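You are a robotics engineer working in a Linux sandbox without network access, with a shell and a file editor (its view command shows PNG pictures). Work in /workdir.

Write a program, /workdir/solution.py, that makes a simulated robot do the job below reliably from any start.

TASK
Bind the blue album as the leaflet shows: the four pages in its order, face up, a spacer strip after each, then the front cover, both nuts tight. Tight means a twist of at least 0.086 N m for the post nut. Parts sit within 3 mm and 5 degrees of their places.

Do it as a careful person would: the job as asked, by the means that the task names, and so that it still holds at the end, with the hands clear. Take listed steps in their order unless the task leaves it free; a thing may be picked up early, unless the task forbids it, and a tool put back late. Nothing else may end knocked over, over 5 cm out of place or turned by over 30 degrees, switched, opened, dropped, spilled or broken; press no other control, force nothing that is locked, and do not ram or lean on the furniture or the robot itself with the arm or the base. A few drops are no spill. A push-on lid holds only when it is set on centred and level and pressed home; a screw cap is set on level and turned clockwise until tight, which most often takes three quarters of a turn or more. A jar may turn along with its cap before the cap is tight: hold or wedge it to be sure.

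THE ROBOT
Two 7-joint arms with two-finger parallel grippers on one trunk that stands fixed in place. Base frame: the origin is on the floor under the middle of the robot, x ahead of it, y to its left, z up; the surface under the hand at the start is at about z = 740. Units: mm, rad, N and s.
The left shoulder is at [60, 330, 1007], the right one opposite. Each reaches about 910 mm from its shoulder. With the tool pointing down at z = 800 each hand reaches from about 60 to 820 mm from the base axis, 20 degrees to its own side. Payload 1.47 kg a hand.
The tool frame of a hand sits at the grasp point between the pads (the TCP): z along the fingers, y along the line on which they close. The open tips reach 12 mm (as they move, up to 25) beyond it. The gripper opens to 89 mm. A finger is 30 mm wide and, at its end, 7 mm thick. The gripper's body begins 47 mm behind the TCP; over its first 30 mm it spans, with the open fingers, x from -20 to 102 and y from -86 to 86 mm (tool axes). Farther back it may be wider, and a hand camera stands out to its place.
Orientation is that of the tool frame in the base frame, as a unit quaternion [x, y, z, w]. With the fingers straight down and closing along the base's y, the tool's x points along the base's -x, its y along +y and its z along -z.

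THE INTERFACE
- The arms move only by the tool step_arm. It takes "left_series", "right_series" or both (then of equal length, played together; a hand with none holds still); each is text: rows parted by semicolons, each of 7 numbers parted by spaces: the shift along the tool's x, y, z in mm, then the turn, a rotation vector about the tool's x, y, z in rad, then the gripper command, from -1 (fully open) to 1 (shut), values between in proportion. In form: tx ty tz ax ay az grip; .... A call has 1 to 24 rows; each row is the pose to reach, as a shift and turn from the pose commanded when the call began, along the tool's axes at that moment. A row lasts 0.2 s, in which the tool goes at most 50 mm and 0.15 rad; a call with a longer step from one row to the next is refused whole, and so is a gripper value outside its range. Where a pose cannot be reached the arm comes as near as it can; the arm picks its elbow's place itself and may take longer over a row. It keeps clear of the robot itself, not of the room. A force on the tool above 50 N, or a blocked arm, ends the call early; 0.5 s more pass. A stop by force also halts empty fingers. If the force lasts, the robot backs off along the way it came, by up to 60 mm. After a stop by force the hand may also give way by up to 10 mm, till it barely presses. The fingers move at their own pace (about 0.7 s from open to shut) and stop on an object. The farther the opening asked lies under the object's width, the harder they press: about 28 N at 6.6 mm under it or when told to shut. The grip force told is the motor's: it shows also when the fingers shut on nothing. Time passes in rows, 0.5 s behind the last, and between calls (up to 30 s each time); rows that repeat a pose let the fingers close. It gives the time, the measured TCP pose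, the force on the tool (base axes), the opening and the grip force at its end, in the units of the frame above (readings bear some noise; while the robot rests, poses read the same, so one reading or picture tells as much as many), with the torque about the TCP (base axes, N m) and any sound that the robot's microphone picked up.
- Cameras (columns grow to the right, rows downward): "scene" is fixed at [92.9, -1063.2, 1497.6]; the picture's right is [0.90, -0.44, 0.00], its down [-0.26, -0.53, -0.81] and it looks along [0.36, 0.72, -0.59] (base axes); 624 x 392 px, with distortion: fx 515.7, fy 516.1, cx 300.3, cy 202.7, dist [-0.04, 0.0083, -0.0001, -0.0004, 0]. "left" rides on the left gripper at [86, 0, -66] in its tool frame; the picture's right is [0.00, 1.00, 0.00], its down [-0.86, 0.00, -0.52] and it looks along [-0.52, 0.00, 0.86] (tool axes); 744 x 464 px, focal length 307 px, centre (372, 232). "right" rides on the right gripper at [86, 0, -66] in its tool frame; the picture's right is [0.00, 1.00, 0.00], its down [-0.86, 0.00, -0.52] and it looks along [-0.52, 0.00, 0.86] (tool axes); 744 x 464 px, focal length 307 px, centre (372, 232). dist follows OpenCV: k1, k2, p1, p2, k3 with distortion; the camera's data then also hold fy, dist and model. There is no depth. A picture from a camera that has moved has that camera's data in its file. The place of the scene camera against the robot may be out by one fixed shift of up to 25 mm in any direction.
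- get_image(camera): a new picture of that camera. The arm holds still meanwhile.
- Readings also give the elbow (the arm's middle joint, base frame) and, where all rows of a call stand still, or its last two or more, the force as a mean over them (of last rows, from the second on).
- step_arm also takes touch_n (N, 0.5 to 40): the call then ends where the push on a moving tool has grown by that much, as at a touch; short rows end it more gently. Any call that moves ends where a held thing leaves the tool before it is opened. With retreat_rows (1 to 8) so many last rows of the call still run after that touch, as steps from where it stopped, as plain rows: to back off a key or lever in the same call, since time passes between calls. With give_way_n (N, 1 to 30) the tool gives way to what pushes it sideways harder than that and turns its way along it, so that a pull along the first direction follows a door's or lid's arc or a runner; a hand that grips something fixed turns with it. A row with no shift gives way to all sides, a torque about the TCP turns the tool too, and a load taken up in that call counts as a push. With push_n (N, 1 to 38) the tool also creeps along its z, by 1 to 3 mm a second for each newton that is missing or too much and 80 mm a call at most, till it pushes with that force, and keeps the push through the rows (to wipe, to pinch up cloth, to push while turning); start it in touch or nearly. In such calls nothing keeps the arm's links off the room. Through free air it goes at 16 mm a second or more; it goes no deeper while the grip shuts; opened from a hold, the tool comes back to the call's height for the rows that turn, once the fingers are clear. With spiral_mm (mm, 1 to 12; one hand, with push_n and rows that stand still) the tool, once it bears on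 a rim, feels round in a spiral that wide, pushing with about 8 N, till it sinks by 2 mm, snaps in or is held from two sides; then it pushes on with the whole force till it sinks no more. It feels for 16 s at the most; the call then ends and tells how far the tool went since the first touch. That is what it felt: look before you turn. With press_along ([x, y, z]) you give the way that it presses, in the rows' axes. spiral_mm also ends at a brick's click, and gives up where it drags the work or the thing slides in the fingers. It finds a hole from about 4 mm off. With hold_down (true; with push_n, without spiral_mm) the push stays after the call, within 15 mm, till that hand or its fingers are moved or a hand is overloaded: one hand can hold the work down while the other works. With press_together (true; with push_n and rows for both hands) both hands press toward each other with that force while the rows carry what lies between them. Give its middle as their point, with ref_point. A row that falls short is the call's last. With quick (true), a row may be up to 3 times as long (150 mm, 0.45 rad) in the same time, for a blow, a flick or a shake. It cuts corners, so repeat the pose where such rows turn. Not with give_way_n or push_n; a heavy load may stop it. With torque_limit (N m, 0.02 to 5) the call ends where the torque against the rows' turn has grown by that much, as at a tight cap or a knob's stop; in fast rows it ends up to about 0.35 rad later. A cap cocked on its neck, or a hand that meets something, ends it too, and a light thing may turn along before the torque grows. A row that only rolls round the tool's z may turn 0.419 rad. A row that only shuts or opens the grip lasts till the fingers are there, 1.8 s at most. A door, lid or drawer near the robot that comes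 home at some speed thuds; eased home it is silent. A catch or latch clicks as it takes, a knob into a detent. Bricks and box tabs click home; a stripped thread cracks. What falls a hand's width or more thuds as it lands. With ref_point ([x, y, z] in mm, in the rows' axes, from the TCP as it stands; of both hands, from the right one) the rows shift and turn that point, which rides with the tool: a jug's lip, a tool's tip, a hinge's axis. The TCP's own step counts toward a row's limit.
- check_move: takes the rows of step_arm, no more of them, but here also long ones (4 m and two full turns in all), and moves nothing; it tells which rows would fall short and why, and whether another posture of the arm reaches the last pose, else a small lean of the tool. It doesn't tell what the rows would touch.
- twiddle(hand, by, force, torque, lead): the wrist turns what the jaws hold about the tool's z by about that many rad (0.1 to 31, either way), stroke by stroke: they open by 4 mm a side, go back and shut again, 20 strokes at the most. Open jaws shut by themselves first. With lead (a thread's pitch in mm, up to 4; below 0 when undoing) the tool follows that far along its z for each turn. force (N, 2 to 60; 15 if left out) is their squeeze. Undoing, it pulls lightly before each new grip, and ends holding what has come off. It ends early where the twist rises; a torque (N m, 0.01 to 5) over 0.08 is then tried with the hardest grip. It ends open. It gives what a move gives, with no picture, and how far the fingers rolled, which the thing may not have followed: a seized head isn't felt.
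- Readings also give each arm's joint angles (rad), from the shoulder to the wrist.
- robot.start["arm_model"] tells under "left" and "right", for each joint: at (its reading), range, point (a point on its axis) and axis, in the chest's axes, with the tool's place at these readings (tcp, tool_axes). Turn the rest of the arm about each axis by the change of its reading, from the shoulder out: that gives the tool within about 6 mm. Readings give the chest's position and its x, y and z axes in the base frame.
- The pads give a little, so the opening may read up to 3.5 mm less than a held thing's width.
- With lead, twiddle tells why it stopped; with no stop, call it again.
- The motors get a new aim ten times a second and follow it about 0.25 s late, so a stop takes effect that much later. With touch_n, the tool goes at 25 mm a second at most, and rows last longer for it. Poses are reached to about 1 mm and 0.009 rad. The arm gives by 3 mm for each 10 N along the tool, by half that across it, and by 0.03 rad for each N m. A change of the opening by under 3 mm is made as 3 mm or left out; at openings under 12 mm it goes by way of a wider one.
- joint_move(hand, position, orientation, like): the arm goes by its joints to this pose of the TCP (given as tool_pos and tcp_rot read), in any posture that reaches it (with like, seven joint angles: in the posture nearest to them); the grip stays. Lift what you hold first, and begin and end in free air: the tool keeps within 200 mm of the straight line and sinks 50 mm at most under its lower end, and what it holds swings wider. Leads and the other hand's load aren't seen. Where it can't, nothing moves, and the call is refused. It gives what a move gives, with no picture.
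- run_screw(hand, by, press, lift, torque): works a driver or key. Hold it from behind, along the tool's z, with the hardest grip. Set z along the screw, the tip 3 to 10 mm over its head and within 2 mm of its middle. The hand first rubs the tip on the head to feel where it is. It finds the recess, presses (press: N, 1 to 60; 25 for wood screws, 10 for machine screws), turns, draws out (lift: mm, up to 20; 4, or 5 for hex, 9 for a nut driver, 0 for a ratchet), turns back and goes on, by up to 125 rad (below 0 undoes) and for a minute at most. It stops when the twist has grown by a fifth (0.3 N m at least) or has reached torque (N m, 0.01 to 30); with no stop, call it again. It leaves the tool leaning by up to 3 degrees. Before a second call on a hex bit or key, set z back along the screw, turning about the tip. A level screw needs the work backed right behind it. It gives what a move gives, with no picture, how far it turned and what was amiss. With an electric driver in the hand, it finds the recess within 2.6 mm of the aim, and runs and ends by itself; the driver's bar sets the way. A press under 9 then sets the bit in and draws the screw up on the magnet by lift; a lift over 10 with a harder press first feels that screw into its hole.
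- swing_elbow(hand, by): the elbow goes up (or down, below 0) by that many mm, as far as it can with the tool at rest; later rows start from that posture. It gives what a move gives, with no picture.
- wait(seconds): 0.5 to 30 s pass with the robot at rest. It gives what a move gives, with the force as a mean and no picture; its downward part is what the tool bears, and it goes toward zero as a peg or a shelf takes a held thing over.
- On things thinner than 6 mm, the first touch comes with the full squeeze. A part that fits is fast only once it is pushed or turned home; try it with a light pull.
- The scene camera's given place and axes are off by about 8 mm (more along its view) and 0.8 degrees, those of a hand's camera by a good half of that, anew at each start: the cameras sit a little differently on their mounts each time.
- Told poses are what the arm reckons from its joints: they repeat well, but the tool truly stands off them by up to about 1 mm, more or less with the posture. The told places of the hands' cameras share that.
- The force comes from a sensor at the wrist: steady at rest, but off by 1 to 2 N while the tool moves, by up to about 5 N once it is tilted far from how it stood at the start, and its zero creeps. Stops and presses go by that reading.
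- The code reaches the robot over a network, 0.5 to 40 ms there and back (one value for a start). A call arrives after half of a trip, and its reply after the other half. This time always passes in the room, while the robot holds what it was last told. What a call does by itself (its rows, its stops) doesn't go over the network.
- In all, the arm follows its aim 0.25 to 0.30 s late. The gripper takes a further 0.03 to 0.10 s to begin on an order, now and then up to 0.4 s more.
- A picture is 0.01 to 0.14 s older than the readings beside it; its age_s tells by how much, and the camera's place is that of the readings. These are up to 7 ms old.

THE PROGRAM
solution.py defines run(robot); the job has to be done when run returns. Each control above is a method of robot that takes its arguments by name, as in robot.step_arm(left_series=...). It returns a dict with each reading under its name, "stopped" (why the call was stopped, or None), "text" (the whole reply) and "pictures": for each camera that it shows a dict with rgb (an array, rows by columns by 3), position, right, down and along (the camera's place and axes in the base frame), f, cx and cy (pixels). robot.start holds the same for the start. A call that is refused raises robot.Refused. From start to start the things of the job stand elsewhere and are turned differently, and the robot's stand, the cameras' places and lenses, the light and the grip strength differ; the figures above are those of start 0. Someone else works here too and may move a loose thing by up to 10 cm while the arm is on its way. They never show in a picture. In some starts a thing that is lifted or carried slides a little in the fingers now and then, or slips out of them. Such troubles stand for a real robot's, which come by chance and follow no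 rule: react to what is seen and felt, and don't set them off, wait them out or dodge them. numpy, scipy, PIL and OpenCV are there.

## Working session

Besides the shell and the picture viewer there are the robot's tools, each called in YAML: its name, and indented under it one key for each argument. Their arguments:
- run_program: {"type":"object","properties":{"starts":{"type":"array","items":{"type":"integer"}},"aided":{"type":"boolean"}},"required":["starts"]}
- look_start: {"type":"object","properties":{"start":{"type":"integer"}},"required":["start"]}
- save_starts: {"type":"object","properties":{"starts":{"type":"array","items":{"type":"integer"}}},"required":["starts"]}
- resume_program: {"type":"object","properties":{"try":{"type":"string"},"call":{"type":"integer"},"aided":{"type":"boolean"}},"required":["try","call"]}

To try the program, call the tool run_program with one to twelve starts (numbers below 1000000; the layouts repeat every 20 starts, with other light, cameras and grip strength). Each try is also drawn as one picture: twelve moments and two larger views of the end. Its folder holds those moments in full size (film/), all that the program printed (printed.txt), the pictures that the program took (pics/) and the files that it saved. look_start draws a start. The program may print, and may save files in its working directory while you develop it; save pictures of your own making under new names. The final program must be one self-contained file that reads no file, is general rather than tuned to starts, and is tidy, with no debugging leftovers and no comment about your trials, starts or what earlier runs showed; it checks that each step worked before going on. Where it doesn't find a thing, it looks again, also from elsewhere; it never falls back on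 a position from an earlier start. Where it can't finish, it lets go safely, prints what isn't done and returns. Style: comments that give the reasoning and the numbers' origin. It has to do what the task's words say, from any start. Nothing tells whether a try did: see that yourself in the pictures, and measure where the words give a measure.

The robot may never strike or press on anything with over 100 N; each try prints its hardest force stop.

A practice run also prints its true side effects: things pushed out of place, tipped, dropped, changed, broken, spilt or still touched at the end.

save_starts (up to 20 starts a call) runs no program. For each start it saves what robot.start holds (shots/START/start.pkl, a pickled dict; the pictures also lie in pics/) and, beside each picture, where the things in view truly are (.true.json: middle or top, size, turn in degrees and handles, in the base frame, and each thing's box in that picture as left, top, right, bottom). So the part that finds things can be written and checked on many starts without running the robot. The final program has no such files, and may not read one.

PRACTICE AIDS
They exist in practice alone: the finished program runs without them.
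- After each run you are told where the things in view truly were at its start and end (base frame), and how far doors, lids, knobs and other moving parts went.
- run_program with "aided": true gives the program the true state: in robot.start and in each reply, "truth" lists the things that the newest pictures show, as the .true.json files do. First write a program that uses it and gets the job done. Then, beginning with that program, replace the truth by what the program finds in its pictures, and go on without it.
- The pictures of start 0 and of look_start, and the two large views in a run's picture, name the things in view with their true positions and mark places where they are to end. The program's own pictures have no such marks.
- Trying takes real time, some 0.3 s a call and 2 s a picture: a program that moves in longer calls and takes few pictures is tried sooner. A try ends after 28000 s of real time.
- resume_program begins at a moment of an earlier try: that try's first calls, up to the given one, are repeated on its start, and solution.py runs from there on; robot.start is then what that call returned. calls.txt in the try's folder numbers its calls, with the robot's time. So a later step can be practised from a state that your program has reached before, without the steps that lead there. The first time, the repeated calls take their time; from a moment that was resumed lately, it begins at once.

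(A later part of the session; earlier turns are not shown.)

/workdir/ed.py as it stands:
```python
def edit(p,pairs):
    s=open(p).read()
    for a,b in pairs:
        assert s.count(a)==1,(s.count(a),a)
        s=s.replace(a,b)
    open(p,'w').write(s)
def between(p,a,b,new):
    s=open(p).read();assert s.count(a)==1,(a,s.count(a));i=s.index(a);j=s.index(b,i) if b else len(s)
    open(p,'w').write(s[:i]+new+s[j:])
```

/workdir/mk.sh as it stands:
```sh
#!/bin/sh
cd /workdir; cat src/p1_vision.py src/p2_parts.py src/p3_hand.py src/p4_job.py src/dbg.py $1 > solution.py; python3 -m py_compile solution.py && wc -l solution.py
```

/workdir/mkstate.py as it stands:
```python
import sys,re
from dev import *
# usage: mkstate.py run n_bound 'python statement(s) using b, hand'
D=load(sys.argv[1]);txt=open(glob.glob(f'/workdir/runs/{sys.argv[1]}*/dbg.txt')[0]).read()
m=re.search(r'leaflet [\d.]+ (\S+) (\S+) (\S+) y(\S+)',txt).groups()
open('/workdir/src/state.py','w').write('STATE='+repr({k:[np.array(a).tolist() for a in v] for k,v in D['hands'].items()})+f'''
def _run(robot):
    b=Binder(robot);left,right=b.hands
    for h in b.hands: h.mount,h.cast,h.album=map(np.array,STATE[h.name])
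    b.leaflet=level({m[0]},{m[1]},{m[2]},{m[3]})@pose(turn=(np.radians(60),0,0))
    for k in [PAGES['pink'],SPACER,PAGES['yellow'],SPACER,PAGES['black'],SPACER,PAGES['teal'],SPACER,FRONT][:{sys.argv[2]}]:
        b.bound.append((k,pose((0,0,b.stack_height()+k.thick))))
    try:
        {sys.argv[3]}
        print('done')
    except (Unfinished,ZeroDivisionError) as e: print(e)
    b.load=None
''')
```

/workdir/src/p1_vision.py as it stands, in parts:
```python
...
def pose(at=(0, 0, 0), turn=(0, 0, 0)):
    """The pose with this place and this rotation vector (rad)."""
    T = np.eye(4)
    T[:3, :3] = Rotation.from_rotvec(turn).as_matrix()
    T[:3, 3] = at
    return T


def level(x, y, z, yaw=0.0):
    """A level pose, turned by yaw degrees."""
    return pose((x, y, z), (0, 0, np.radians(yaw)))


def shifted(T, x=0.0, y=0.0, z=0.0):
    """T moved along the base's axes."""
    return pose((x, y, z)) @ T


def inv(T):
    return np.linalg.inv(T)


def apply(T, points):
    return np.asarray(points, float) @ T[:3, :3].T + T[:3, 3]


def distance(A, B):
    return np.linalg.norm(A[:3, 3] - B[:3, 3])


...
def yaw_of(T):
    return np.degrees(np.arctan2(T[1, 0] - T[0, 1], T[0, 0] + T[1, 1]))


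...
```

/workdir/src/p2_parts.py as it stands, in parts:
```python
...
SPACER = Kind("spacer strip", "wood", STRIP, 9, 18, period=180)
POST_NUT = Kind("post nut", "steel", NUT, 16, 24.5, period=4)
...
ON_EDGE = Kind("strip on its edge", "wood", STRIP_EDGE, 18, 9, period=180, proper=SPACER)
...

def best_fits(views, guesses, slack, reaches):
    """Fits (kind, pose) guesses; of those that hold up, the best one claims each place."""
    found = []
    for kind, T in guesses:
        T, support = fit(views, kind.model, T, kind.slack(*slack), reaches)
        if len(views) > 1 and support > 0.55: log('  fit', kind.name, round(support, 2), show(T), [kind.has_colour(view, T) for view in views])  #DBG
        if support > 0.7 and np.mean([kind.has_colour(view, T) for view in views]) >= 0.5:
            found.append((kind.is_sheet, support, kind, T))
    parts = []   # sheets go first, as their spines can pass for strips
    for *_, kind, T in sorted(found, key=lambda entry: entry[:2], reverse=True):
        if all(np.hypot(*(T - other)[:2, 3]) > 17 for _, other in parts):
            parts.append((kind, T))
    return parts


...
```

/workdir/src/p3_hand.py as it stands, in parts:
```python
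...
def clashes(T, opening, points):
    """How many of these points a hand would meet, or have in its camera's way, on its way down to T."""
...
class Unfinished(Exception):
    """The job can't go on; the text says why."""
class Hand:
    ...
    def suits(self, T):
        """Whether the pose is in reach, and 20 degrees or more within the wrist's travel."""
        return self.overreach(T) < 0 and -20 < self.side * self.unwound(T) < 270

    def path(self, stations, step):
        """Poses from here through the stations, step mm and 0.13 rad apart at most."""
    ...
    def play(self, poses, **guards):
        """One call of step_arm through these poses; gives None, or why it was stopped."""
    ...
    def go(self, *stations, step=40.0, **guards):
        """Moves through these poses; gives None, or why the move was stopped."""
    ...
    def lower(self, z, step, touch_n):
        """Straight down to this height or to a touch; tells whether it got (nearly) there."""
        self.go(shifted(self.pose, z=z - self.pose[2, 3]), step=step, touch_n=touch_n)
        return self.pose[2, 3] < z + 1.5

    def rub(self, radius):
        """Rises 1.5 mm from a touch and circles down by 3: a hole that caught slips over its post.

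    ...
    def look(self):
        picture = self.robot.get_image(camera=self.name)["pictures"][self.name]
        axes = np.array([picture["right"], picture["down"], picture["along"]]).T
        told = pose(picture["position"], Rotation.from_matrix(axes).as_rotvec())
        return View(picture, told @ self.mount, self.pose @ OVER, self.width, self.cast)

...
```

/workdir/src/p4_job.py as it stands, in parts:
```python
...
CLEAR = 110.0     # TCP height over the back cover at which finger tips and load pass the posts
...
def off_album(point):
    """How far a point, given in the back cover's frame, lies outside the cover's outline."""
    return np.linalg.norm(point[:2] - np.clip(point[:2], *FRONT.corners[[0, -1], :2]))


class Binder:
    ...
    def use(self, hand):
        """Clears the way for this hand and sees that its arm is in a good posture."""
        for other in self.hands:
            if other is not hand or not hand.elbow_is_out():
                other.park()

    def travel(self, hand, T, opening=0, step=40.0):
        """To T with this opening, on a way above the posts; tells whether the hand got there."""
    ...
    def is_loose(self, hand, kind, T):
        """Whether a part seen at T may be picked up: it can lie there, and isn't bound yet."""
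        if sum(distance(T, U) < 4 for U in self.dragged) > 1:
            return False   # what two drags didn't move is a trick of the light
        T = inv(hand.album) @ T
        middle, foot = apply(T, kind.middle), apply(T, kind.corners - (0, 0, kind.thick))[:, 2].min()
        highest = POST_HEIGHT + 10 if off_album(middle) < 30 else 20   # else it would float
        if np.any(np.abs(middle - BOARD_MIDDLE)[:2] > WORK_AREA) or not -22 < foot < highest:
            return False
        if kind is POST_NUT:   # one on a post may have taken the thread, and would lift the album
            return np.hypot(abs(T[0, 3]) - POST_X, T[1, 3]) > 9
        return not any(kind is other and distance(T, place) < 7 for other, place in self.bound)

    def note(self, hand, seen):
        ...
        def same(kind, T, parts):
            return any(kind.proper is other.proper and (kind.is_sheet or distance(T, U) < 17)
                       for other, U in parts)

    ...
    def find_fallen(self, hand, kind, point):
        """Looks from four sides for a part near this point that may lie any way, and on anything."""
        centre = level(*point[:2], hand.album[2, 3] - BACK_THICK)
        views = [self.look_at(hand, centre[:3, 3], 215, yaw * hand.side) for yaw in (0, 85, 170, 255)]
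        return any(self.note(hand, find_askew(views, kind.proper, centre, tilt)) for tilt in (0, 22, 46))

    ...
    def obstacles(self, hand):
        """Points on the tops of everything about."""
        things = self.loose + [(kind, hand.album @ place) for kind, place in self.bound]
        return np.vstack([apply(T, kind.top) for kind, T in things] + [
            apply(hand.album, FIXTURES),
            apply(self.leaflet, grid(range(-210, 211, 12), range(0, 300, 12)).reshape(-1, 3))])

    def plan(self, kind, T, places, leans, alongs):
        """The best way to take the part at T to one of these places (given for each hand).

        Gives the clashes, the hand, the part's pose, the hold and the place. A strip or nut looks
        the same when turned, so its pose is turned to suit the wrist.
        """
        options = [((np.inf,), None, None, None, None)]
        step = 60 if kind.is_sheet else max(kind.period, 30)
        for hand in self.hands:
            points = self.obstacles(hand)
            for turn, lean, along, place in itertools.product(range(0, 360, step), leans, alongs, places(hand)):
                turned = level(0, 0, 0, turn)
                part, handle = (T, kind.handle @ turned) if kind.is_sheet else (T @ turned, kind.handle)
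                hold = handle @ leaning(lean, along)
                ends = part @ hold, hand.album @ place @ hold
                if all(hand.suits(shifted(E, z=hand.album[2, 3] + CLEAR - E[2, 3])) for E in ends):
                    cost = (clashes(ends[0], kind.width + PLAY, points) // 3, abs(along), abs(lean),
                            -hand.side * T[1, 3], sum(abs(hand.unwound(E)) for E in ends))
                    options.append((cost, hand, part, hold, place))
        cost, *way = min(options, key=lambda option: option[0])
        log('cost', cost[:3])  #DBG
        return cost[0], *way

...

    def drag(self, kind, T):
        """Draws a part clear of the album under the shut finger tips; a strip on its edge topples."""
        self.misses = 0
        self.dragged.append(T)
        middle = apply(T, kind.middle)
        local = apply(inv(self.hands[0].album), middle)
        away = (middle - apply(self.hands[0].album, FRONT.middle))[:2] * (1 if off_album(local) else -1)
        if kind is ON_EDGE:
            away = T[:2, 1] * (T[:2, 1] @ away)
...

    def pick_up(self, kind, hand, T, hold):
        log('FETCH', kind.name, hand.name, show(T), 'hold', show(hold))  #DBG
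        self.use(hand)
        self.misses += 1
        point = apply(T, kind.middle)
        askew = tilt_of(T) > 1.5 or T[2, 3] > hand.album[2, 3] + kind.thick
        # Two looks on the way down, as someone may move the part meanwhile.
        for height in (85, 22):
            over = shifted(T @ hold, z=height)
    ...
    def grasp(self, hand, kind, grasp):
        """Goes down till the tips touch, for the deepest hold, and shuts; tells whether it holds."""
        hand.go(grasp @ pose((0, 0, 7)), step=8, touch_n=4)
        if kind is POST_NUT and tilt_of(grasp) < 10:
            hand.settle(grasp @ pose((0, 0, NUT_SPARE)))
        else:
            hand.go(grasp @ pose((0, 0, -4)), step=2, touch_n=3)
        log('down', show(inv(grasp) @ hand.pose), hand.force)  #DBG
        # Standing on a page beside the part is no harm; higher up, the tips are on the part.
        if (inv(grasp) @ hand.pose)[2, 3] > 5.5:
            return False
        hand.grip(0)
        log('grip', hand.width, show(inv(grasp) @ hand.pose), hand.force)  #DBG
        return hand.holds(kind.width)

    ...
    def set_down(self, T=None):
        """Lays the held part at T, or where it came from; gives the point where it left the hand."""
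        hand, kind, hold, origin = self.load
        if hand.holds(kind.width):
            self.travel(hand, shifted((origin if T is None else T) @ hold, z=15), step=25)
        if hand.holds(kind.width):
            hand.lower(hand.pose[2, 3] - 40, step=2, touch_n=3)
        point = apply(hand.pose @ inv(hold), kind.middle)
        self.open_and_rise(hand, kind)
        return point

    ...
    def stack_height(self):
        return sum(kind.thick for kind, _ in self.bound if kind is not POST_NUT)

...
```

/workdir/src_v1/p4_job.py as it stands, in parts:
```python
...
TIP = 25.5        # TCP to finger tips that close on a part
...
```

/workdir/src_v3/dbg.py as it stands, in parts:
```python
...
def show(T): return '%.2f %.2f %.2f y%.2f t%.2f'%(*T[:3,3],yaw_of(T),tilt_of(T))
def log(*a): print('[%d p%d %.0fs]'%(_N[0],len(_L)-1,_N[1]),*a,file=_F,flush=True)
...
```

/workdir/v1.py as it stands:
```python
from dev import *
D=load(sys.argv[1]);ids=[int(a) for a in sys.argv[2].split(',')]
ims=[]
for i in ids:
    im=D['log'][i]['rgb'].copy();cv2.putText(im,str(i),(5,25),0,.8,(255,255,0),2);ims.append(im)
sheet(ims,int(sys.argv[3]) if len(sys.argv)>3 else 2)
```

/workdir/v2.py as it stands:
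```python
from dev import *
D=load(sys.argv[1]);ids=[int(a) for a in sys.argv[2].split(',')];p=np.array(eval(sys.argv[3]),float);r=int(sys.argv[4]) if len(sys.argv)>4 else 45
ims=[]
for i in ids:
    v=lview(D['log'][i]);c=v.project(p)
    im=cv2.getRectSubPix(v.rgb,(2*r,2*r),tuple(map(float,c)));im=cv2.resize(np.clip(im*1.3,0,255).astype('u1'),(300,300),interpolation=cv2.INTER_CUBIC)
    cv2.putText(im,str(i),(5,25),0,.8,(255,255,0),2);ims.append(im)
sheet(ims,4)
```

```bash
cd /workdir; cat > /tmp/e.py <<'EOF'
import sys; sys.path.insert(0,'/workdir')
from ed import *
edit('src/p2_parts.py',[
("""    parts = []   # sheets go first, as their spines can pass for strips
""","""    parts = []   # sheets go first, as their spines can pass for strips
"""),
("""        if all(np.hypot(*(T - other)[:2, 3]) > 17 for _, other in parts):
            parts.append((kind, T))
""","""        if not any(coincide(kind, T, *part) for part in parts):
            parts.append((kind, T))
"""),
("""def best_fits(""","""def coincide(kind, T, other, U):
    \"\"\"Whether two sightings may be of one thing. A strip also fits when slid along itself.\"\"\"
    length = 17 if POST_NUT in (kind.proper, other.proper) else 55
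    return np.all(np.abs((inv(U) @ T)[:2, 3]) < (length, 17))


def best_fits("""),
])
edit('src/p4_job.py',[
("""        if kind is POST_NUT:   # one on a post""","""        if (not kind.is_sheet and off_album(middle) < 6
                and middle[2] - kind.thick / 2 < self.stack_height() - 3):
            return False   # it would be inside the stack
        if kind is POST_NUT:   # one on a post"""),
("""(kind.is_sheet or distance(T, U) < 17)""","""(kind.is_sheet or coincide(kind, T, other, U))"""),
])
EOF
python3 /tmp/e.py; grep -E 'chaos|FALLEN' runs/020_start100/dbg.txt runs/020_start101/dbg.txt| cut -c1-200; python3 mkstate.py 020_start100 7 'b.scan(right,right.album[:3,3]+(-160,-318,0));b.find_fallen(right,SPACER,np.array([545,-100,750.]));b.add(SPACER)'; ./mk.sh src/state.py
```

```text
runs/020_start100/dbg.txt:[79 p24 118s] NOTE chaos drop spacer strip 12 21 -50.42 -137.97 93.14 y1.00 t0.12
runs/020_start100/dbg.txt:[86 p26 129s] FALLEN spacer strip [584.19  18.52 840.84]
runs/020_start100/dbg.txt:[148 p44 295s] FALLEN yellow page [589.89 166.76 838.35]
runs/020_start101/dbg.txt:[195 p51 292s] FALLEN teal page [575.32 -34.38 839.76]
runs/020_start101/dbg.txt:[206 p54 314s] NOTE chaos drop teal page 3 7 -20.76 8.63 87.15 y1.35 t0.04
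runs/020_start101/dbg.txt:[213 p56 323s] FALLEN teal page [586.13 -48.55 837.13]
runs/020_start101/dbg.txt:[248 p64 390s] NOTE chaos drop spacer strip 11 15 0.42 23.11 92.82 y0.16 t0.03
runs/020_start101/dbg.txt:[255 p66 399s] FALLEN spacer strip [589.7  226.21 846.51]
runs/020_start101/dbg.txt:[300 p77 462s] NOTE chaos drop front cover 4 10 -68.39 0.02 84.78 y-0.85 t0.21
runs/020_start101/dbg.txt:[307 p79 471s] FALLEN front cover [585.62 -49.77 838.58]
1386 solution.py
```

resume_program:
  try: "020_start100"
  call: 266

```text
start 100: the program ran to its end; ended at 1685 s after 308 calls; force stops 0; side effects: none; picture: runs/026_start100/film.png
truly, at the start (base frame, mm): pink page middle [435.0, -264.0, 755.0], turned -88.0 degrees; spacer strip middle [435.0, -395.0, 753.0], turned -87.0 degrees; yellow page middle [590.0, 166.0, 755.0], turned -93.0 degrees; spacer strip middle [435.0, 295.0, 753.0], turned -92.0 degrees; black page middle [590.0, -264.0, 755.0], turned -92.0 degrees; spacer strip middle [590.0, -395.0, 753.0], turned -93.0 degrees; teal page middle [435.0, 166.0, 755.0], turned -87.0 degrees; spacer strip middle [590.0, 295.0, 753.0], turned -88.0 degrees; front cover middle [422.0, -50.0, 755.0], turned -92.0 degrees; post nut middle [498.0, -163.0, 757.0], turned -90.0 degrees; post nut middle [498.0, 63.0, 757.0], turned -90.0 degrees; grey project board middle [510.0, -50.0, 747.0], turned -90.0 degrees; back cover middle [585.0, -50.0, 781.0], turned -90.0 degrees; album leaflet middle [793.0, -128.0, 873.0], turned -92.0 degrees
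truly, at the end (base frame, mm): pink page middle [585.0, -49.0, 759.0], turned -90.0 degrees; spacer strip middle [526.0, -144.0, 757.0], turned -91.0 degrees; yellow page middle [585.0, -49.0, 771.0], turned -90.0 degrees; spacer strip middle [585.0, 18.0, 784.0], turned -90.0 degrees; black page middle [585.0, -49.0, 782.0], turned -90.0 degrees; spacer strip middle [585.0, 18.0, 772.0], turned -90.0 degrees; teal page middle [585.0, -49.0, 794.0], turned -90.0 degrees; spacer strip middle [585.0, 18.0, 760.0], turned -90.0 degrees; front cover middle [422.0, -50.0, 755.0], turned -92.0 degrees; post nut middle [489.0, -166.0, 757.0], turned -116.0 degrees; post nut middle [498.0, 63.0, 757.0], turned -90.0 degrees
no spacer strip was found
```

```bash
cd /workdir; ./L 026 'confirm|down|grip'; python3 mkstate.py 020_start101 8 'b.scan(right,right.album[:3,3]+(-160,-318,0));b.find_fallen(right,FRONT,np.array([520,-49,750.]));b.add(FRONT)'; ./mk.sh src/state.py
```

```text
[3 p0 471s] seen [('front cover', '423.55 18.22 752.74 y-2.04 t0.11'), ('post nut', '496.38 -163.77 765.04 y-0.00 t0.03')]
[11 p4 489s] seen [('spacer strip', '529.66 -137.09 763.62 y0.64 t2.35')]
[11 p4 489s] cost ((10), 0, 0)
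[11 p4 489s] cost ((6), 20, 22)
[11 p4 489s] NOTE drag spacer strip 529.66 -137.09 763.62 y0.64 t2.35 right 524.30 -145.54 789.12 y15.00 t0.00 [-0.54 -0.84  0.  ] ((0), 10, (-137.08976223328446), (-0.735634174944057))
[15 p4 509s] pressed 524.30 -145.60 788.30 y15.06 t0.41 [ 0.5 -0.1  0.6]
[16 p4 512s] dragged 500.30 -183.00 788.10 y15.06 t0.41 [ 0.7 -0.3  0.2]
[29 p8 542s] seen [('spacer strip', '529.18 -136.77 763.29 y0.76 t1.49')]
[29 p8 542s] cost ((10), 0, 0)
[29 p8 542s] cost ((6), 20, 22)
[29 p8 542s] NOTE drag spacer strip 529.18 -136.77 763.29 y0.76 t1.49 right 523.78 -145.18 788.79 y15.00 t0.00 [-0.54 -0.84  0.  ] ((0), 10, (-136.76598382242327), (-0.7393796050502423))
[34 p8 564s] pressed 524.80 -145.30 788.50 y15.06 t0.36 [-0.3 -0.2  1.1]
[35 p8 567s] dragged 501.30 -183.40 789.10 y14.95 t0.23 [ 1.9 -0.9  3.5]
[48 p12 596s] seen []
[48 p12 596s] seen []
[48 p12 596s] seen []
[52 p13 637s] seen [('front cover', '424.02 18.48 753.73 y-2.09 t0.26'), ('post nut', '497.13 64.13 766.10 y0.00 t0.02')]
[55 p14 645s] seen [('front cover', '423.83 18.21 752.85 y-2.07 t0.15'), ('post nut', '493.41 -166.85 765.14 y-0.00 t0.04')]
[58 p15 653s] seen [('post nut', '497.92 64.95 765.99 y0.00 t0.01')]
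[61 p16 662s] seen [('post nut', '494.17 -167.08 765.08 y-0.00 t0.03')]
[64 p17 671s] seen [('front cover', '424.16 18.67 754.09 y-2.11 t0.80'), ('post nut', '497.23 63.32 766.25 y-0.00 t0.01'), ('post nut', '493.66 -164.01 766.01 y0.00 t0.01')]
[67 p18 682s] seen [('front cover', '424.55 18.21 751.98 y-2.14 t0.33'), ('post nut', '493.88 -165.40 764.99 y-0.00 t0.02'), ('post nut', '497.12 61.98 765.18 y-0.00 t0.04'), ('spacer strip', '530.81 
[67 p18 682s] cost ((7), 0, 14)
[67 p18 682s] cost ((7), 0, 22)
[67 p18 682s] NOTE drag spacer strip 530.81 -136.66 758.44 y0.70 t0.66 left 525.52 -145.15 783.94 y60.00 t0.00 [-0.53 -0.85  0.  ] ((0), 10, (136.6602187679354), (-0.9994235815004668))
[71 p18 698s] pressed 525.20 -145.70 788.20 y59.84 t0.26 [0.5 0.6 0.7]
[72 p18 701s] dragged 500.30 -184.60 780.90 y59.84 t0.11 [ 0.  -0.4  1.7]
[81 p22 717s] seen [('spacer strip', '526.26 -144.76 762.44 y-1.26 t32.33')]
[81 p22 717s] cost ((1), 0, 7)
[81 p22 717s] cost ((1), 20, 22)
[81 p22 717s] NOTE drag spacer strip 526.26 -144.76 762.44 y-1.26 t32.33 left 526.26 -144.76 787.94 y60.00 t0.00 [-0.53 -0.85  0.  ] ((0), 0, (144.75868966199766), (-0.9995447440478313))
[87 p22 745s] pressed 526.80 -145.20 789.70 y60.10 t0.32 [ 0.5  0.4 -0.1]
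[88 p22 748s] dragged 503.60 -183.70 780.80 y60.26 t0.16 [ 2.  -0.4  3. ]
[97 p26 763s] seen [('spacer strip', '526.30 -145.23 762.03 y-1.12 t29.48')]
[97 p26 763s] cost ((2), 0, 0)
[97 p26 763s] cost ((1), 40, 22)
[97 p26 763s] NOTE drag spacer strip 526.30 -145.23 762.03 y-1.12 t29.48 left 526.30 -145.23 787.53 y60.00 t0.00 [-0.52 -0.85  0.  ] ((0), 0, (145.22633569526653), (-0.9996162117422854))
[103 p26 791s] pressed 526.00 -144.60 789.80 y60.00 t0.26 [0.6 0.5 0.4]
[104 p26 794s] dragged 503.20 -183.10 780.90 y60.00 t0.11 [1.8 0.6 3.3]
[113 p30 809s] seen []
[113 p30 809s] seen []
[113 p30 809s] seen []
[118 p31 854s] seen [('front cover', '423.92 18.59 753.63 y-2.06 t0.28'), ('post nut', '496.98 64.14 766.10 y0.00 t0.02')]
[121 p32 862s] seen [('front cover', '423.60 18.52 752.88 y-2.00 t0.08'), ('post nut', '487.86 -166.63 765.11 y-0.00 t0.04')]
[124 p33 871s] seen [('post nut', '497.57 64.76 766.03 y0.00 t0.01')]
[127 p34 879s] seen [('post nut', '488.61 -167.52 765.28 y-0.00 t0.06')]
[130 p35 888s] seen [('front cover', '424.13 18.67 754.25 y-2.07 t0.79'), ('post nut', '497.27 63.42 766.24 y-0.00 t0.01'), ('post nut', '488.32 -164.04 766.07 y0.00 t0.02')]
[133 p36 898s] seen [('front cover', '424.15 18.14 752.19 y-1.94 t0.19'), ('post nut', '488.41 -165.63 765.06 y-0.00 t0.02'), ('post nut', '497.31 62.02 765.10 y-0.00 t0.05'), ('spacer strip', '672.99
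[133 p36 898s] cost ((15), 20, 0)
[133 p36 898s] cost ((12), 20, 22)
[133 p36 898s] NOTE drag spacer strip 672.99 -177.89 757.76 y89.94 t0.56 right 672.99 -177.89 783.26 y-45.00 t0.00 [ 0.56 -0.83  0.  ] ((0), 0, (-177.8888503606603), (-0.9828184862714109))
[136 p36 912s] pressed 673.50 -177.40 773.50 y-45.03 t0.11 [ 0.2 -0.5  1. ]
[137 p36 915s] dragged 698.50 -214.70 772.60 y-45.13 t0.11 [-0.8 -0.5  2.8]
[146 p40 930s] seen []
[146 p40 930s] seen []
[146 p40 930s] seen []
[151 p41 975s] seen [('front cover', '424.27 18.91 753.84 y-2.07 t0.34'), ('post nut', '497.27 64.44 766.05 y0.00 t0.02')]
[154 p42 982s] seen [('front cover', '423.37 18.20 752.78 y-2.00 t0.06'), ('post nut', '487.38 -166.95 765.11 y-0.00 t0.03')]
[157 p43 990s] seen [('post nut', '498.12 64.94 766.06 y0.00 t0.02')]
[160 p44 998s] seen [('post nut', '488.61 -167.29 765.23 y-0.00 t0.05')]
[163 p45 1007s] seen [('front cover', '424.11 18.55 754.42 y-2.03 t0.90'), ('post nut', '497.40 63.19 766.20 y-0.00 t0.01'), ('post nut', '488.26 -164.10 766.09 y0.00 t0.02')]
[166 p46 1018s] seen [('front cover', '424.11 17.97 752.08 y-2.08 t0.24'), ('post nut', '488.18 -165.61 764.98 y-0.00 t0.02'), ('post nut', '496.93 61.84 765.02 y-0.00 t0.03')]
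[169 p47 1026s] seen [('post nut', '496.02 64.97 766.13 y-0.00 t0.02')]
[172 p48 1034s] seen [('post nut', '486.91 -167.21 765.06 y-0.00 t0.03')]
[175 p49 1044s] seen [('post nut', '497.75 62.89 766.01 y0.00 t0.01')]
[178 p50 1056s] seen [('post nut', '489.41 -165.61 764.68 y0.00 t0.01')]
[187 p54 1078s] seen []
[187 p54 1078s] seen []
[187 p54 1078s] seen []
[198 p58 1134s] seen []
[198 p58 1134s] seen []
[198 p58 1134s] seen []
[214 p62 1208s] seen []
[214 p62 1208s] seen []
[214 p62 1208s] seen []
[224 p66 1260s] seen []
[224 p66 1260s] seen []
[224 p66 1260s] seen []
[234 p70 1312s] seen []
[234 p70 1312s] seen []
[234 p70 1312s] seen []
[245 p74 1367s] seen []
[245 p74 1367s] seen []
[245 p74 1367s] seen []
[258 p78 1430s] seen []
[258 p78 1430s] seen []
[258 p78 1430s] seen []
[268 p82 1480s] seen []
[268 p82 1480s] seen []
[268 p82 1480s] seen []
[278 p86 1532s] seen []
[278 p86 1532s] seen []
[278 p86 1532s] seen []
[288 p90 1583s] seen []
[288 p90 1583s] seen []
[288 p90 1583s] seen []
[298 p94 1634s] seen []
[298 p94 1634s] seen []
[298 p94 1634s] seen []
[308 p98 1685s] seen []
[308 p98 1685s] seen []
[308 p98 1685s] seen []
[308 p98 1685s] END 828.51412425
1386 solution.py
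```

resume_program:
  try: "020_start101"
  call: 307

```text
start 101: the program ran to its end; ended at 558 s after 38 calls; force stops 0; side effects: none; picture: runs/027_start101/film.png
truly, at the start (base frame, mm): pink page middle [435.0, -264.0, 755.0], turned -88.0 degrees; spacer strip middle [435.0, -395.0, 753.0], turned -87.0 degrees; yellow page middle [590.0, 166.0, 755.0], turned -93.0 degrees; spacer strip middle [435.0, 295.0, 753.0], turned -92.0 degrees; black page middle [590.0, -264.0, 755.0], turned -92.0 degrees; spacer strip middle [590.0, -395.0, 753.0], turned -93.0 degrees; teal page middle [435.0, 166.0, 755.0], turned -87.0 degrees; spacer strip middle [590.0, 295.0, 753.0], turned -88.0 degrees; front cover middle [422.0, -50.0, 755.0], turned -92.0 degrees; post nut middle [498.0, -163.0, 757.0], turned -90.0 degrees; post nut middle [498.0, 63.0, 757.0], turned -90.0 degrees; grey project board middle [510.0, -50.0, 747.0], turned -90.0 degrees; back cover middle [585.0, -50.0, 781.0], turned -90.0 degrees
truly, at the end (base frame, mm): pink page middle [584.0, -49.0, 759.0], turned -90.0 degrees; spacer strip middle [585.0, 19.0, 760.0], turned -90.0 degrees; yellow page middle [585.0, -49.0, 770.0], turned -90.0 degrees; spacer strip middle [585.0, 19.0, 784.0], turned -90.0 degrees; black page middle [585.0, -49.0, 782.0], turned -90.0 degrees; spacer strip middle [584.0, 18.0, 772.0], turned -90.0 degrees; teal page middle [584.0, -48.0, 794.0], turned -90.0 degrees; front cover middle [583.0, -50.0, 806.0], turned -90.0 degrees; post nut middle [498.0, -163.0, 757.0], turned -90.0 degrees; post nut middle [498.0, 63.0, 757.0], turned -90.0 degrees; back cover middle [585.0, -50.0, 781.0], turned -90.0 degrees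; grey project board middle [510.0, -50.0, 747.0], turned -90.0 degrees; album leaflet middle [808.0, -63.0, 873.0], turned -86.0 degrees
done
```

```bash
cd /workdir; ./L 027 'confirm|down|grip'
```

```text
[4 p0 480s] seen [('post nut', '497.24 -164.47 765.00 y-0.00 t0.03')]
[12 p4 497s] seen []
[12 p4 497s] seen [('front cover', '481.99 23.84 778.36 y6.01 t27.93')]
[12 p4 497s] cost ((0), 0, 0)
[12 p4 497s] FETCH front cover left 481.99 23.84 778.36 y6.01 t27.93 hold 0.00 -82.00 25.50 y0.00 t0.00
[17 p5 530s] confirm front cover 0.92 482.74 24.41 779.67 y6.19 t27.08 True
[20 p6 532s] confirm front cover 0.84 483.05 24.79 779.46 y6.22 t27.06 True
[22 p6 536s] down 0.54 -0.23 -0.89 y0.18 t0.33 [ 0.5  0.1 -0.3]
[23 p6 537s] grip 30.0 0.80 -0.47 0.78 y0.21 t0.32 [ 0.3 -0.9  1.5]
[38 p9 558s] confirm front cover 0.94 584.33 18.12 804.69 y-0.33 t0.76 True
[38 p9 558s] END 22.872765192
```

```bash
cd /workdir; python3 v2.py 026 1,2,3,4,19,20,21,22 529,-137,760 90
```

```text
(no output)
```

View /workdir/v/a.png

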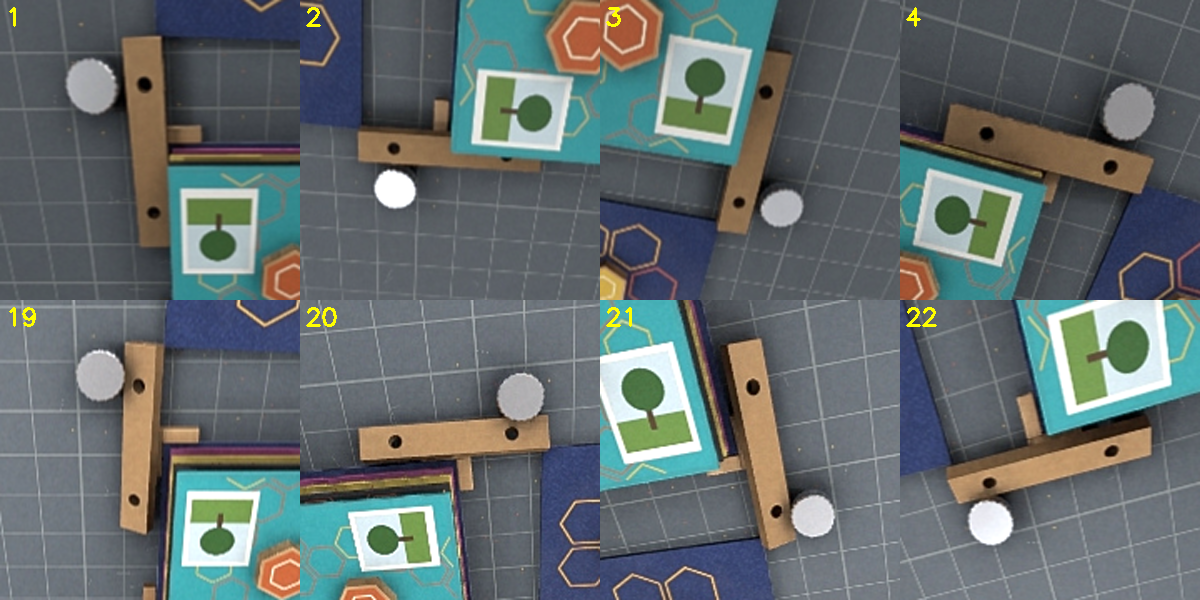

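```bash
cd /workdir; cat > /tmp/e.py <<'EOF'
import sys; sys.path.insert(0,'/workdir')
from ed import *
between('src/p4_job.py','    def drag(self, kind, T):','    def pick_up(','''    def clearest_ways(self, kind, T):
        """Shifts of 45 mm for a part that is hemmed in; those that lead clear of most come first."""
        album = self.hands[0].album
        flat = level(*apply(T, kind.middle), yaw_of(T))
        points = self.obstacles(self.hands[0])
        points = points[points[:, 2] > apply(T, kind.corners)[:, 2].min() - kind.thick + 1]
        room = np.ptp(kind.corners, axis=0)[:2] / 2 + 10

        def crowd(way):
            met = sum(np.all(np.abs(apply(inv(flat), points - share * way))[:, :2] < room, axis=1).sum()
                      for share in (0.3, 0.6, 1))
            return met // 10, -off_album(apply(inv(album), flat[:3, 3] + way))

        turns = (90, 270) if kind is ON_EDGE else range(0, 360, 20)
        return sorted((45 * (flat @ level(0, 0, 0, turn))[:3, 0] for turn in turns), key=crowd)

    def drag(self, kind, T):
        """Draws a part into the clear under the shut finger tips; a strip on its edge topples."""
        tries = sum(distance(T, U) < 4 for U in self.dragged)
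        self.dragged.append(T)
        self.misses = 0
        ways = self.clearest_ways(kind, T)
        way = ways[3 * tries % len(ways)]   # where one way failed, another may do
        options = []
        for hand in self.hands:
            points = self.obstacles(hand)
            for along, aside, yaw in itertools.product(
                    range(-40, 41, 10) if kind.proper is SPACER else (0,), (0, -4, 4), range(0, 360, 30)):
                press = level(*apply(T, kind.middle + (along, aside, 0)), yaw_of(T) + yaw) @ pose((0, 0, TIP))
                if self.suits(hand, press):
                    options.append(((clashes(press, 0, points) // 3, abs(along) + 3 * abs(aside),
                                     -hand.side * T[1, 3], -abs(press[:3, 0] @ way)), hand, press))
        if not options:
            raise Unfinished(f"the {kind.name} is out of reach")
        cost, hand, press = min(options, key=lambda option: option[0])
        log('NOTE drag', kind.name, show(T), hand.name, show(press), way, cost[:2])  #DBG
        self.use(hand)
        if self.travel(hand, shifted(press, z=75)):
            hand.lower(press[2, 3] + 12, step=10, touch_n=4)
            hand.lower(press[2, 3] - 12, step=2, touch_n=3)
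            log('pressed', show(hand.pose), hand.force)  #DBG
            # A second and a half at rest lets the push build up.
            hand.play(8 * [hand.pose] + hand.path([shifted(hand.pose, *way)], 3), push_n=4 + tries)
            log('dragged', show(hand.pose), hand.force)  #DBG
        self.find_fallen(hand, kind, apply(T, kind.middle) + 0.6 * way)

''')
edit('src/p4_job.py',[
("""                if all(hand.suits(shifted(E, z=hand.album[2, 3] + CLEAR - E[2, 3])) for E in ends):
""","""                if all(self.suits(hand, end) for end in ends):
"""),
("""    def plan(self,""","""    def suits(self, hand, T):
        \"\"\"Whether the hand can come down to T from the height at which it travels.\"\"\"
        return hand.suits(shifted(T, z=hand.album[2, 3] + CLEAR - T[2, 3]))

    def plan(self,"""),
("""> 1:
            return False   # what two drags didn't move is a trick of the light""","""> 2:
            return False   # what three drags didn't move is a trick of the light"""),
])
EOF
python3 /tmp/e.py; python3 mkstate.py 020_start100 7 'b.scan(right,right.album[:3,3]+(-160,-318,0));b.find_fallen(right,SPACER,np.array([545,-100,750.]));b.search=lambda k:1/0;b.add(SPACER)'; sed -i 's/b.search=lambda k:1\/0/b.search=lambda k:(1\/0 for _ in [0])/' src/state.py; ./mk.sh src/state.py
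```

```text
1405 solution.py
```

resume_program:
  try: "020_start100"
  call: 266

```text
start 100: the program ran to its end; ended at 639 s after 79 calls; force stops 1, the hardest at 50 N; side effects: none; picture: runs/028_start100/film.png
truly, at the start (base frame, mm): pink page middle [435.0, -264.0, 755.0], turned -88.0 degrees; spacer strip middle [435.0, -395.0, 753.0], turned -87.0 degrees; yellow page middle [590.0, 166.0, 755.0], turned -93.0 degrees; spacer strip middle [435.0, 295.0, 753.0], turned -92.0 degrees; black page middle [590.0, -264.0, 755.0], turned -92.0 degrees; spacer strip middle [590.0, -395.0, 753.0], turned -93.0 degrees; teal page middle [435.0, 166.0, 755.0], turned -87.0 degrees; spacer strip middle [590.0, 295.0, 753.0], turned -88.0 degrees; front cover middle [422.0, -50.0, 755.0], turned -92.0 degrees; post nut middle [498.0, -163.0, 757.0], turned -90.0 degrees; post nut middle [498.0, 63.0, 757.0], turned -90.0 degrees; grey project board middle [510.0, -50.0, 747.0], turned -90.0 degrees; back cover middle [585.0, -50.0, 781.0], turned -90.0 degrees; album leaflet middle [793.0, -128.0, 873.0], turned -92.0 degrees
truly, at the end (base frame, mm): pink page middle [585.0, -49.0, 759.0], turned -90.0 degrees; spacer strip middle [585.0, 19.0, 796.0], turned -90.0 degrees; yellow page middle [584.0, -49.0, 771.0], turned -90.0 degrees; spacer strip middle [585.0, 18.0, 784.0], turned -91.0 degrees; black page middle [584.0, -49.0, 782.0], turned -90.0 degrees; spacer strip middle [585.0, 18.0, 772.0], turned -90.0 degrees; teal page middle [584.0, -48.0, 794.0], turned -91.0 degrees; spacer strip middle [585.0, 18.0, 760.0], turned -90.0 degrees; front cover middle [422.0, -50.0, 755.0], turned -92.0 degrees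; post nut middle [498.0, -163.0, 757.0], turned -90.0 degrees; post nut middle [498.0, 63.0, 757.0], turned -90.0 degrees; back cover middle [585.0, -49.0, 781.0], turned -90.0 degrees; grey project board middle [510.0, -50.0, 747.0], turned -90.0 degrees; album leaflet middle [793.0, -128.0, 873.0], turned -92.0 degrees
done
```

```bash
cd /workdir; ./L 028 'confirm|down|grip'
```

```text
[3 p0 471s] seen [('front cover', '423.78 18.10 752.74 y-2.04 t0.11'), ('post nut', '496.72 -164.10 765.15 y-0.00 t0.04')]
[11 p4 488s] seen [('spacer strip', '529.64 -137.09 763.54 y0.61 t2.91')]
[11 p4 488s] cost ((10), 0, 0)
[11 p4 488s] cost ((9), 20, 22)
[11 p4 488s] NOTE drag spacer strip 529.64 -137.09 763.54 y0.61 t2.91 right 509.64 -137.30 789.15 y-29.39 t0.00 [-42.45  14.94   0.  ] ((0), 20)
[15 p4 507s] pressed 509.90 -137.00 788.20 y-29.55 t0.11 [ 0.  -0.5  1. ]
[16 p4 512s] dragged 467.20 -122.60 786.90 y-29.55 t0.23 [ 1.2 -0.7  2.8]
[29 p8 542s] seen [('spacer strip', '518.47 -134.80 763.18 y-1.22 t2.60')]
[29 p8 542s] cost ((13), 20, 14)
[29 p8 542s] cost ((0), 40, 22)
[29 p8 542s] NOTE relay spacer strip 518.47 -134.80 763.18 y-1.22 t2.60 -180.00 -260.00 5.00 y0.00 t0.00
[29 p8 542s] FETCH spacer strip right 518.47 -134.80 763.18 y-1.22 t2.60 hold -51.82 0.00 20.26 y0.00 t22.00
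[33 p9 558s] confirm spacer strip 0.95 518.53 -135.19 763.35 y-1.23 t2.36 True
[36 p10 560s] confirm spacer strip 0.88 518.57 -134.98 763.47 y-1.12 t2.33 True
[38 p10 564s] down -0.05 0.96 -0.08 y-0.11 t0.46 [-0.2 -0.3  1.7]
[39 p10 565s] grip 18.2 0.58 0.37 0.08 y0.21 t0.47 [-0.2 -0.3  1.7]
[42 p10 572s] STOP step_arm stopped in row 11 (right hand): the force on the tool passed its limit at 50 N (the readings are from after the stop); the commanded pose is now the measured one
[55 p14 600s] seen [('spacer strip', '406.79 -242.58 757.08 y-0.36 t0.80')]
[55 p14 600s] cost ((0), 0, 0)
[55 p14 600s] FETCH spacer strip right 406.79 -242.58 757.08 y-0.36 t0.80 hold 0.00 0.00 16.50 y0.00 t0.00
[59 p15 614s] confirm spacer strip 1.0 406.91 -242.58 757.05 y-0.31 t0.80 True
[62 p16 616s] confirm spacer strip 1.0 407.11 -242.93 756.96 y-0.43 t0.71 True
[64 p16 620s] down 0.40 0.42 0.65 y-0.26 t0.22 [ 0.5 -0.1  0.9]
[65 p16 620s] grip 18.2 0.40 0.62 1.05 y-0.26 t0.22 [0.1 0.7 1.7]
[79 p19 638s] confirm spacer strip 0.88 584.90 18.09 800.07 y0.34 t0.18 True
[79 p19 638s] END 18.821038464
```

```bash
cd /workdir; sed -n '303,315p' runs/028_start100/calls.txt; grep -n '^\[4[0-5] ' runs/028_start100/dbg.txt | cut -c1-300; ls runs/028_start100/film; cat runs/028_start100/printed.txt; python3 v1.py 028 10,11 2
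```

```text
303 561.8 s step_arm
304 563.5 s step_arm
305 564.7 s step_arm
306 566.4 s step_arm
307 569.9 s step_arm
308 572.5 s step_arm
309 573.6 s step_arm
310 575.4 s step_arm
311 577.5 s step_arm
312 577.5 s get_image
313 581.1 s step_arm
314 581.1 s get_image
315 584.7 s step_arm
84:[42 p10 572s] STOP step_arm stopped in row 11 (right hand): the force on the tool passed its limit at 50 N (the readings are from after the stop); the commanded pose is now the measured one
85:[42 p10 572s] EXTRA step_arm {'stops so far': '1, the hardest at 50 N', 'stopped in row 11 (right hand)': 'the force on the tool passed its limit at 50 N (the readings are from after the stop); the commanded pose is now the measured one'}
86:[43 p10 574s] EXTRA step_arm {'stops so far': '1, the hardest at 50 N'}
87:[44 p10 575s] EXTRA step_arm {'stops so far': '1, the hardest at 50 N'}
88:[45 p10 578s] EXTRA step_arm {'stops so far': '1, the hardest at 50 N'}
00_468s.png
01_499s.png
02_499s.png
03_528s.png
04_528s.png
05_558s.png
06_558s.png
07_590s.png
08_590s.png
09_622s.png
10_622s.png
11_639s.png
done
```

View /workdir/v/a.png

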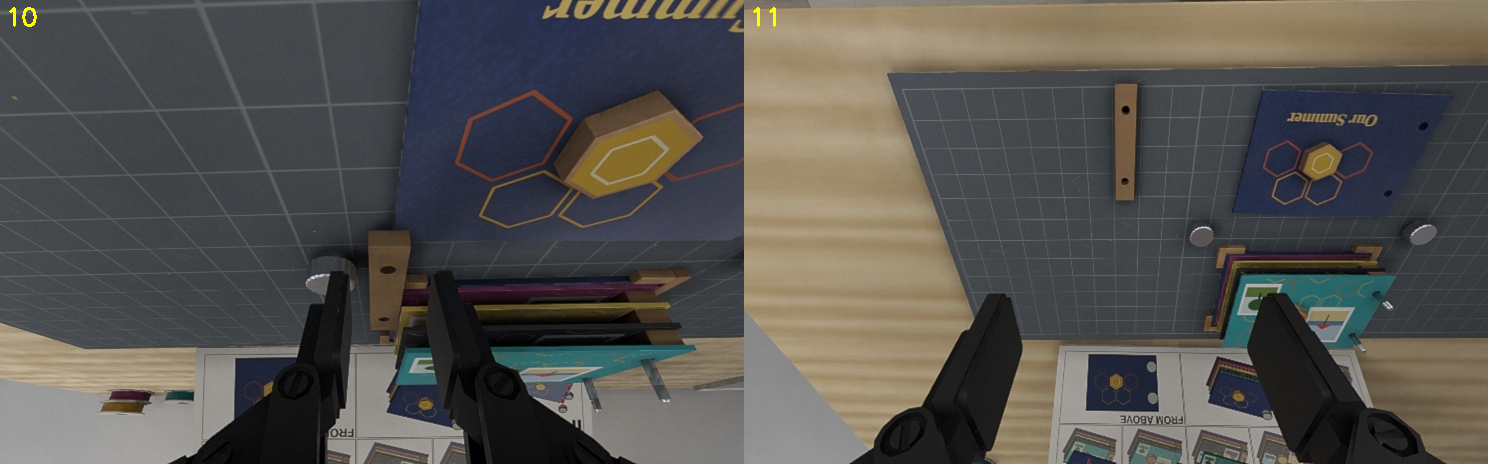

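```bash
cd /workdir; cat > src/x.py <<'EOF'
def _run(robot):
    b=Binder(robot);left,right=b.hands
    h=right;h.opening=0
    print(show(h.pose),h.force,h.width,h.joints)
    for i in range(12):
        s=h.go(shifted(h.pose,z=-2));print(show(h.pose),h.force,h.width,s)
        if h.force[2]>12 or s: break
    h.look()
EOF
./mk.sh src/x.py
```

```text
1401 solution.py
```

resume_program:
  try: "028_start100"
  call: 307

```text
start 100: the program ran to its end; ended at 578 s after 10 calls; force stops 0; side effects: album board is still touched; mini spacer0 is still touched; picture: runs/029_start100/film.png
truly, at the start (base frame, mm): pink page middle [435.0, -264.0, 755.0], turned -88.0 degrees; spacer strip middle [435.0, -395.0, 753.0], turned -87.0 degrees; yellow page middle [590.0, 166.0, 755.0], turned -93.0 degrees; spacer strip middle [435.0, 295.0, 753.0], turned -92.0 degrees; black page middle [590.0, -264.0, 755.0], turned -92.0 degrees; spacer strip middle [590.0, -395.0, 753.0], turned -93.0 degrees; teal page middle [435.0, 166.0, 755.0], turned -87.0 degrees; spacer strip middle [590.0, 295.0, 753.0], turned -88.0 degrees; front cover middle [422.0, -50.0, 755.0], turned -92.0 degrees; post nut middle [498.0, -163.0, 757.0], turned -90.0 degrees; post nut middle [498.0, 63.0, 757.0], turned -90.0 degrees; grey project board middle [510.0, -50.0, 747.0], turned -90.0 degrees; back cover middle [585.0, -50.0, 781.0], turned -90.0 degrees; album leaflet middle [793.0, -128.0, 873.0], turned -92.0 degrees
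truly, at the end (base frame, mm): pink page middle [585.0, -49.0, 759.0], turned -90.0 degrees; spacer strip middle [408.0, -242.0, 755.0], turned -90.0 degrees; yellow page middle [584.0, -49.0, 771.0], turned -90.0 degrees; spacer strip middle [585.0, 18.0, 784.0], turned -91.0 degrees; black page middle [584.0, -49.0, 782.0], turned -90.0 degrees; spacer strip middle [585.0, 18.0, 772.0], turned -90.0 degrees; teal page middle [584.0, -48.0, 794.0], turned -91.0 degrees; spacer strip middle [585.0, 18.0, 760.0], turned -90.0 degrees; front cover middle [422.0, -50.0, 755.0], turned -92.0 degrees; post nut middle [498.0, -163.0, 757.0], turned -90.0 degrees; post nut middle [498.0, 63.0, 757.0], turned -90.0 degrees; grey project board middle [510.0, -50.0, 747.0], turned -90.0 degrees; back cover middle [585.0, -49.0, 781.0], turned -90.0 degrees; album leaflet middle [793.0, -128.0, 873.0], turned -92.0 degrees
354.80 -241.90 792.80 y0.12 t21.79 [ 0.4 -0.5  0.5] 18.2 [-2.01  0.42  2.06  2.94 -1.57  0.37 -1.64]
354.80 -241.90 791.50 y0.00 t21.79 [ 0.4 -0.3  0.8] 18.2 None
355.20 -242.20 789.30 y0.12 t21.79 [ 0.4 -0.2  0.7] 18.2 None
355.00 -242.10 787.30 y0.12 t21.79 [ 0.1 -0.4  0.5] 18.2 None
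354.90 -242.30 785.20 y0.12 t21.79 [ 0.4 -0.3  0.5] 18.2 None
354.80 -242.00 783.20 y0.00 t21.79 [ 0.3 -0.3  0.5] 18.2 None
355.10 -242.20 781.10 y0.12 t21.79 [ 0.3 -0.3  0.7] 18.2 None
355.30 -242.20 779.50 y0.12 t21.90 [ 0.5 -0.2  0.6] 18.2 None
355.30 -242.40 778.40 y0.23 t21.90 [-0.7 -1.   2.8] 18.2 None
355.60 -242.30 778.10 y0.23 t21.45 [-5.9 -3.3 17.6] 18.2 None
```

```bash
cd /workdir; cat > /tmp/e.py <<'EOF'
import sys; sys.path.insert(0,'/workdir')
from ed import *
edit('src/p4_job.py',[
("""            hand.lower(press[2, 3] + 12, step=10, touch_n=4)
            hand.lower(press[2, 3] - 12, step=2, touch_n=3)
""","""            if hand.lower(press[2, 3] + 10, step=3, touch_n=4):
                hand.lower(press[2, 3] - 12, step=1, touch_n=3)
"""),
("hand.go(grasp @ pose((0, 0, 7)), step=8, touch_n=4)","hand.go(grasp @ pose((0, 0, 7)), step=3, touch_n=4)"),
("hand.go(grasp @ pose((0, 0, -4)), step=2, touch_n=3)","hand.go(grasp @ pose((0, 0, -4)), step=1.5, touch_n=3)"),
("hand.lower(hand.pose[2, 3] - 40, step=2, touch_n=3)","hand.lower(hand.pose[2, 3] - 40, step=1, touch_n=3)"),
])
edit('src/p3_hand.py',[
('''        """Straight down to this height or to a touch; tells whether it got (nearly) there."""
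''','''        """Straight down to this height or to a touch; tells whether it got (nearly) there.

        A stop comes two or three rows late, and a folded arm gives only 1 mm for 8 N. So the
        step is kept to about 1 mm where a hard touch is due.
        """
''')])
EOF
python3 /tmp/e.py; grep -n "leaflet" runs/015_start22/dbg.txt | head -2 | cut -c1-150; cat src/st10.py | cut -c1-300;  python3 mkstate.py 015_start22 9 'b.find_fallen(right,POST_NUT,np.array([449,-146,750.]));b.search=lambda k:(1/0 for _ in [0]);b.tighten=lambda *a:1/0;b.fasten(32)'; ./mk.sh src/state.py
```

```text
21:[22 p8 36s] leaflet 0.69 670.29 -111.23 740.54 y-95.00 t60.00 [[0.49, 0.04, 0.0, 0.02], [0.0, 0.52, 0.01, 0.0], [0.0, 0.07, 0.41, 0.01], [0.0, 0.0,
STATE={'left': [[[0.9999948701736461, -0.003175915496818788, -0.00041615760198087574, 1.882175361129557], [0.0031758545892089877, 0.9999949461659109, -0.00014693626182725345, 5.060984083315464], [0.0004166221559403822, 0.00014561385203966, 0.9999999026112879, 0.4524911919652225], [0.0, 0.0, 0.0, 1.0

def restore(b):
    for h in b.hands: h.mount,h.cast,h.album=map(np.array,STATE[h.name])
1409 solution.py
```

resume_program:
  try: "015_start22"
  call: 298

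```text
start 22: the program ran to its end; ended at 646 s after 21 calls; force stops 0; side effects: none; picture: runs/030_start22/film.png
truly, at the start (base frame, mm): pink page middle [385.0, -264.0, 755.0], turned -88.0 degrees; spacer strip middle [398.0, -408.0, 753.0], turned 80.0 degrees; yellow page middle [540.0, 166.0, 755.0], turned -93.0 degrees; spacer strip middle [385.0, 295.0, 753.0], turned -92.0 degrees; black page middle [540.0, -264.0, 755.0], turned -92.0 degrees; spacer strip middle [540.0, -395.0, 753.0], turned -93.0 degrees; teal page middle [385.0, 166.0, 755.0], turned -87.0 degrees; spacer strip middle [540.0, 295.0, 753.0], turned -88.0 degrees; front cover middle [372.0, -50.0, 755.0], turned -92.0 degrees; post nut middle [448.0, -163.0, 757.0], turned -90.0 degrees; post nut middle [448.0, 63.0, 757.0], turned -90.0 degrees; grey project board middle [460.0, -50.0, 747.0], turned -90.0 degrees; back cover middle [535.0, -50.0, 781.0], turned -90.0 degrees; album leaflet middle [764.0, -119.0, 873.0], turned -96.0 degrees
truly, at the end (base frame, mm): pink page middle [535.0, -49.0, 759.0], turned -90.0 degrees; spacer strip middle [535.0, 19.0, 760.0], turned 90.0 degrees; yellow page middle [534.0, -49.0, 771.0], turned -90.0 degrees; spacer strip middle [534.0, 18.0, 784.0], turned -90.0 degrees; black page middle [536.0, -49.0, 783.0], turned -90.0 degrees; spacer strip middle [534.0, 18.0, 772.0], turned -90.0 degrees; teal page middle [535.0, -48.0, 795.0], turned -90.0 degrees; front cover middle [535.0, -49.0, 807.0], turned -90.0 degrees; post nut middle [439.0, -156.0, 760.0], turned -104.0 degrees; post nut middle [567.0, 19.0, 813.0], turned -111.0 degrees; back cover middle [535.0, -49.0, 781.0], turned -90.0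 degrees; grey project board middle [460.0, -50.0, 747.0], turned -90.0 degrees; album leaflet middle [764.0, -119.0, 873.0], turned -96.0 degrees
division by zero
```

```bash
cd /workdir; ./L 030 'confirm|down|grip|nut on'
```

```text
[9 p3 621s] seen [('post nut', '438.01 -155.89 759.89 y0.00 t5.10')]
[13 p4 636s] confirm post nut 1.0 565.41 18.52 824.14 y-0.00 t0.02 True
[21 p4 646s] END 3.915115461
```

```bash
cd /workdir; grep '  fit' runs/030*/dbg.txt | awk '$0~/ 0\.[7-9][0-9]* [0-9]| 1\.0 /' | cut -c1-140; python3 mkstate.py 015_start22 9 'b.bound.append((POST_NUT,pose((32,0,68))));b.find_fallen(right,POST_NUT,np.array([449,-146,750.]));b.search=lambda k:(1/0 for _ in [0]);b.tighten=lambda *a:1/0;b.fasten(-32)'; ./mk.sh src/state.py
```

```text
[9 p3 621s]   fit post nut 0.72 436.79 -154.92 757.77 y0.00 t23.17 [np.True_, np.True_, np.True_, np.True_]
[9 p3 621s]   fit post nut 0.72 438.00 -155.89 759.90 y0.00 t5.05 [np.True_, np.True_, np.True_, np.True_]
[9 p3 621s]   fit post nut 0.73 438.01 -155.89 759.89 y0.00 t5.10 [np.True_, np.True_, np.True_, np.True_]
[9 p3 621s]   fit post nut 0.72 438.01 -155.89 759.89 y0.00 t5.04 [np.True_, np.True_, np.True_, np.True_]
1409 solution.py
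```

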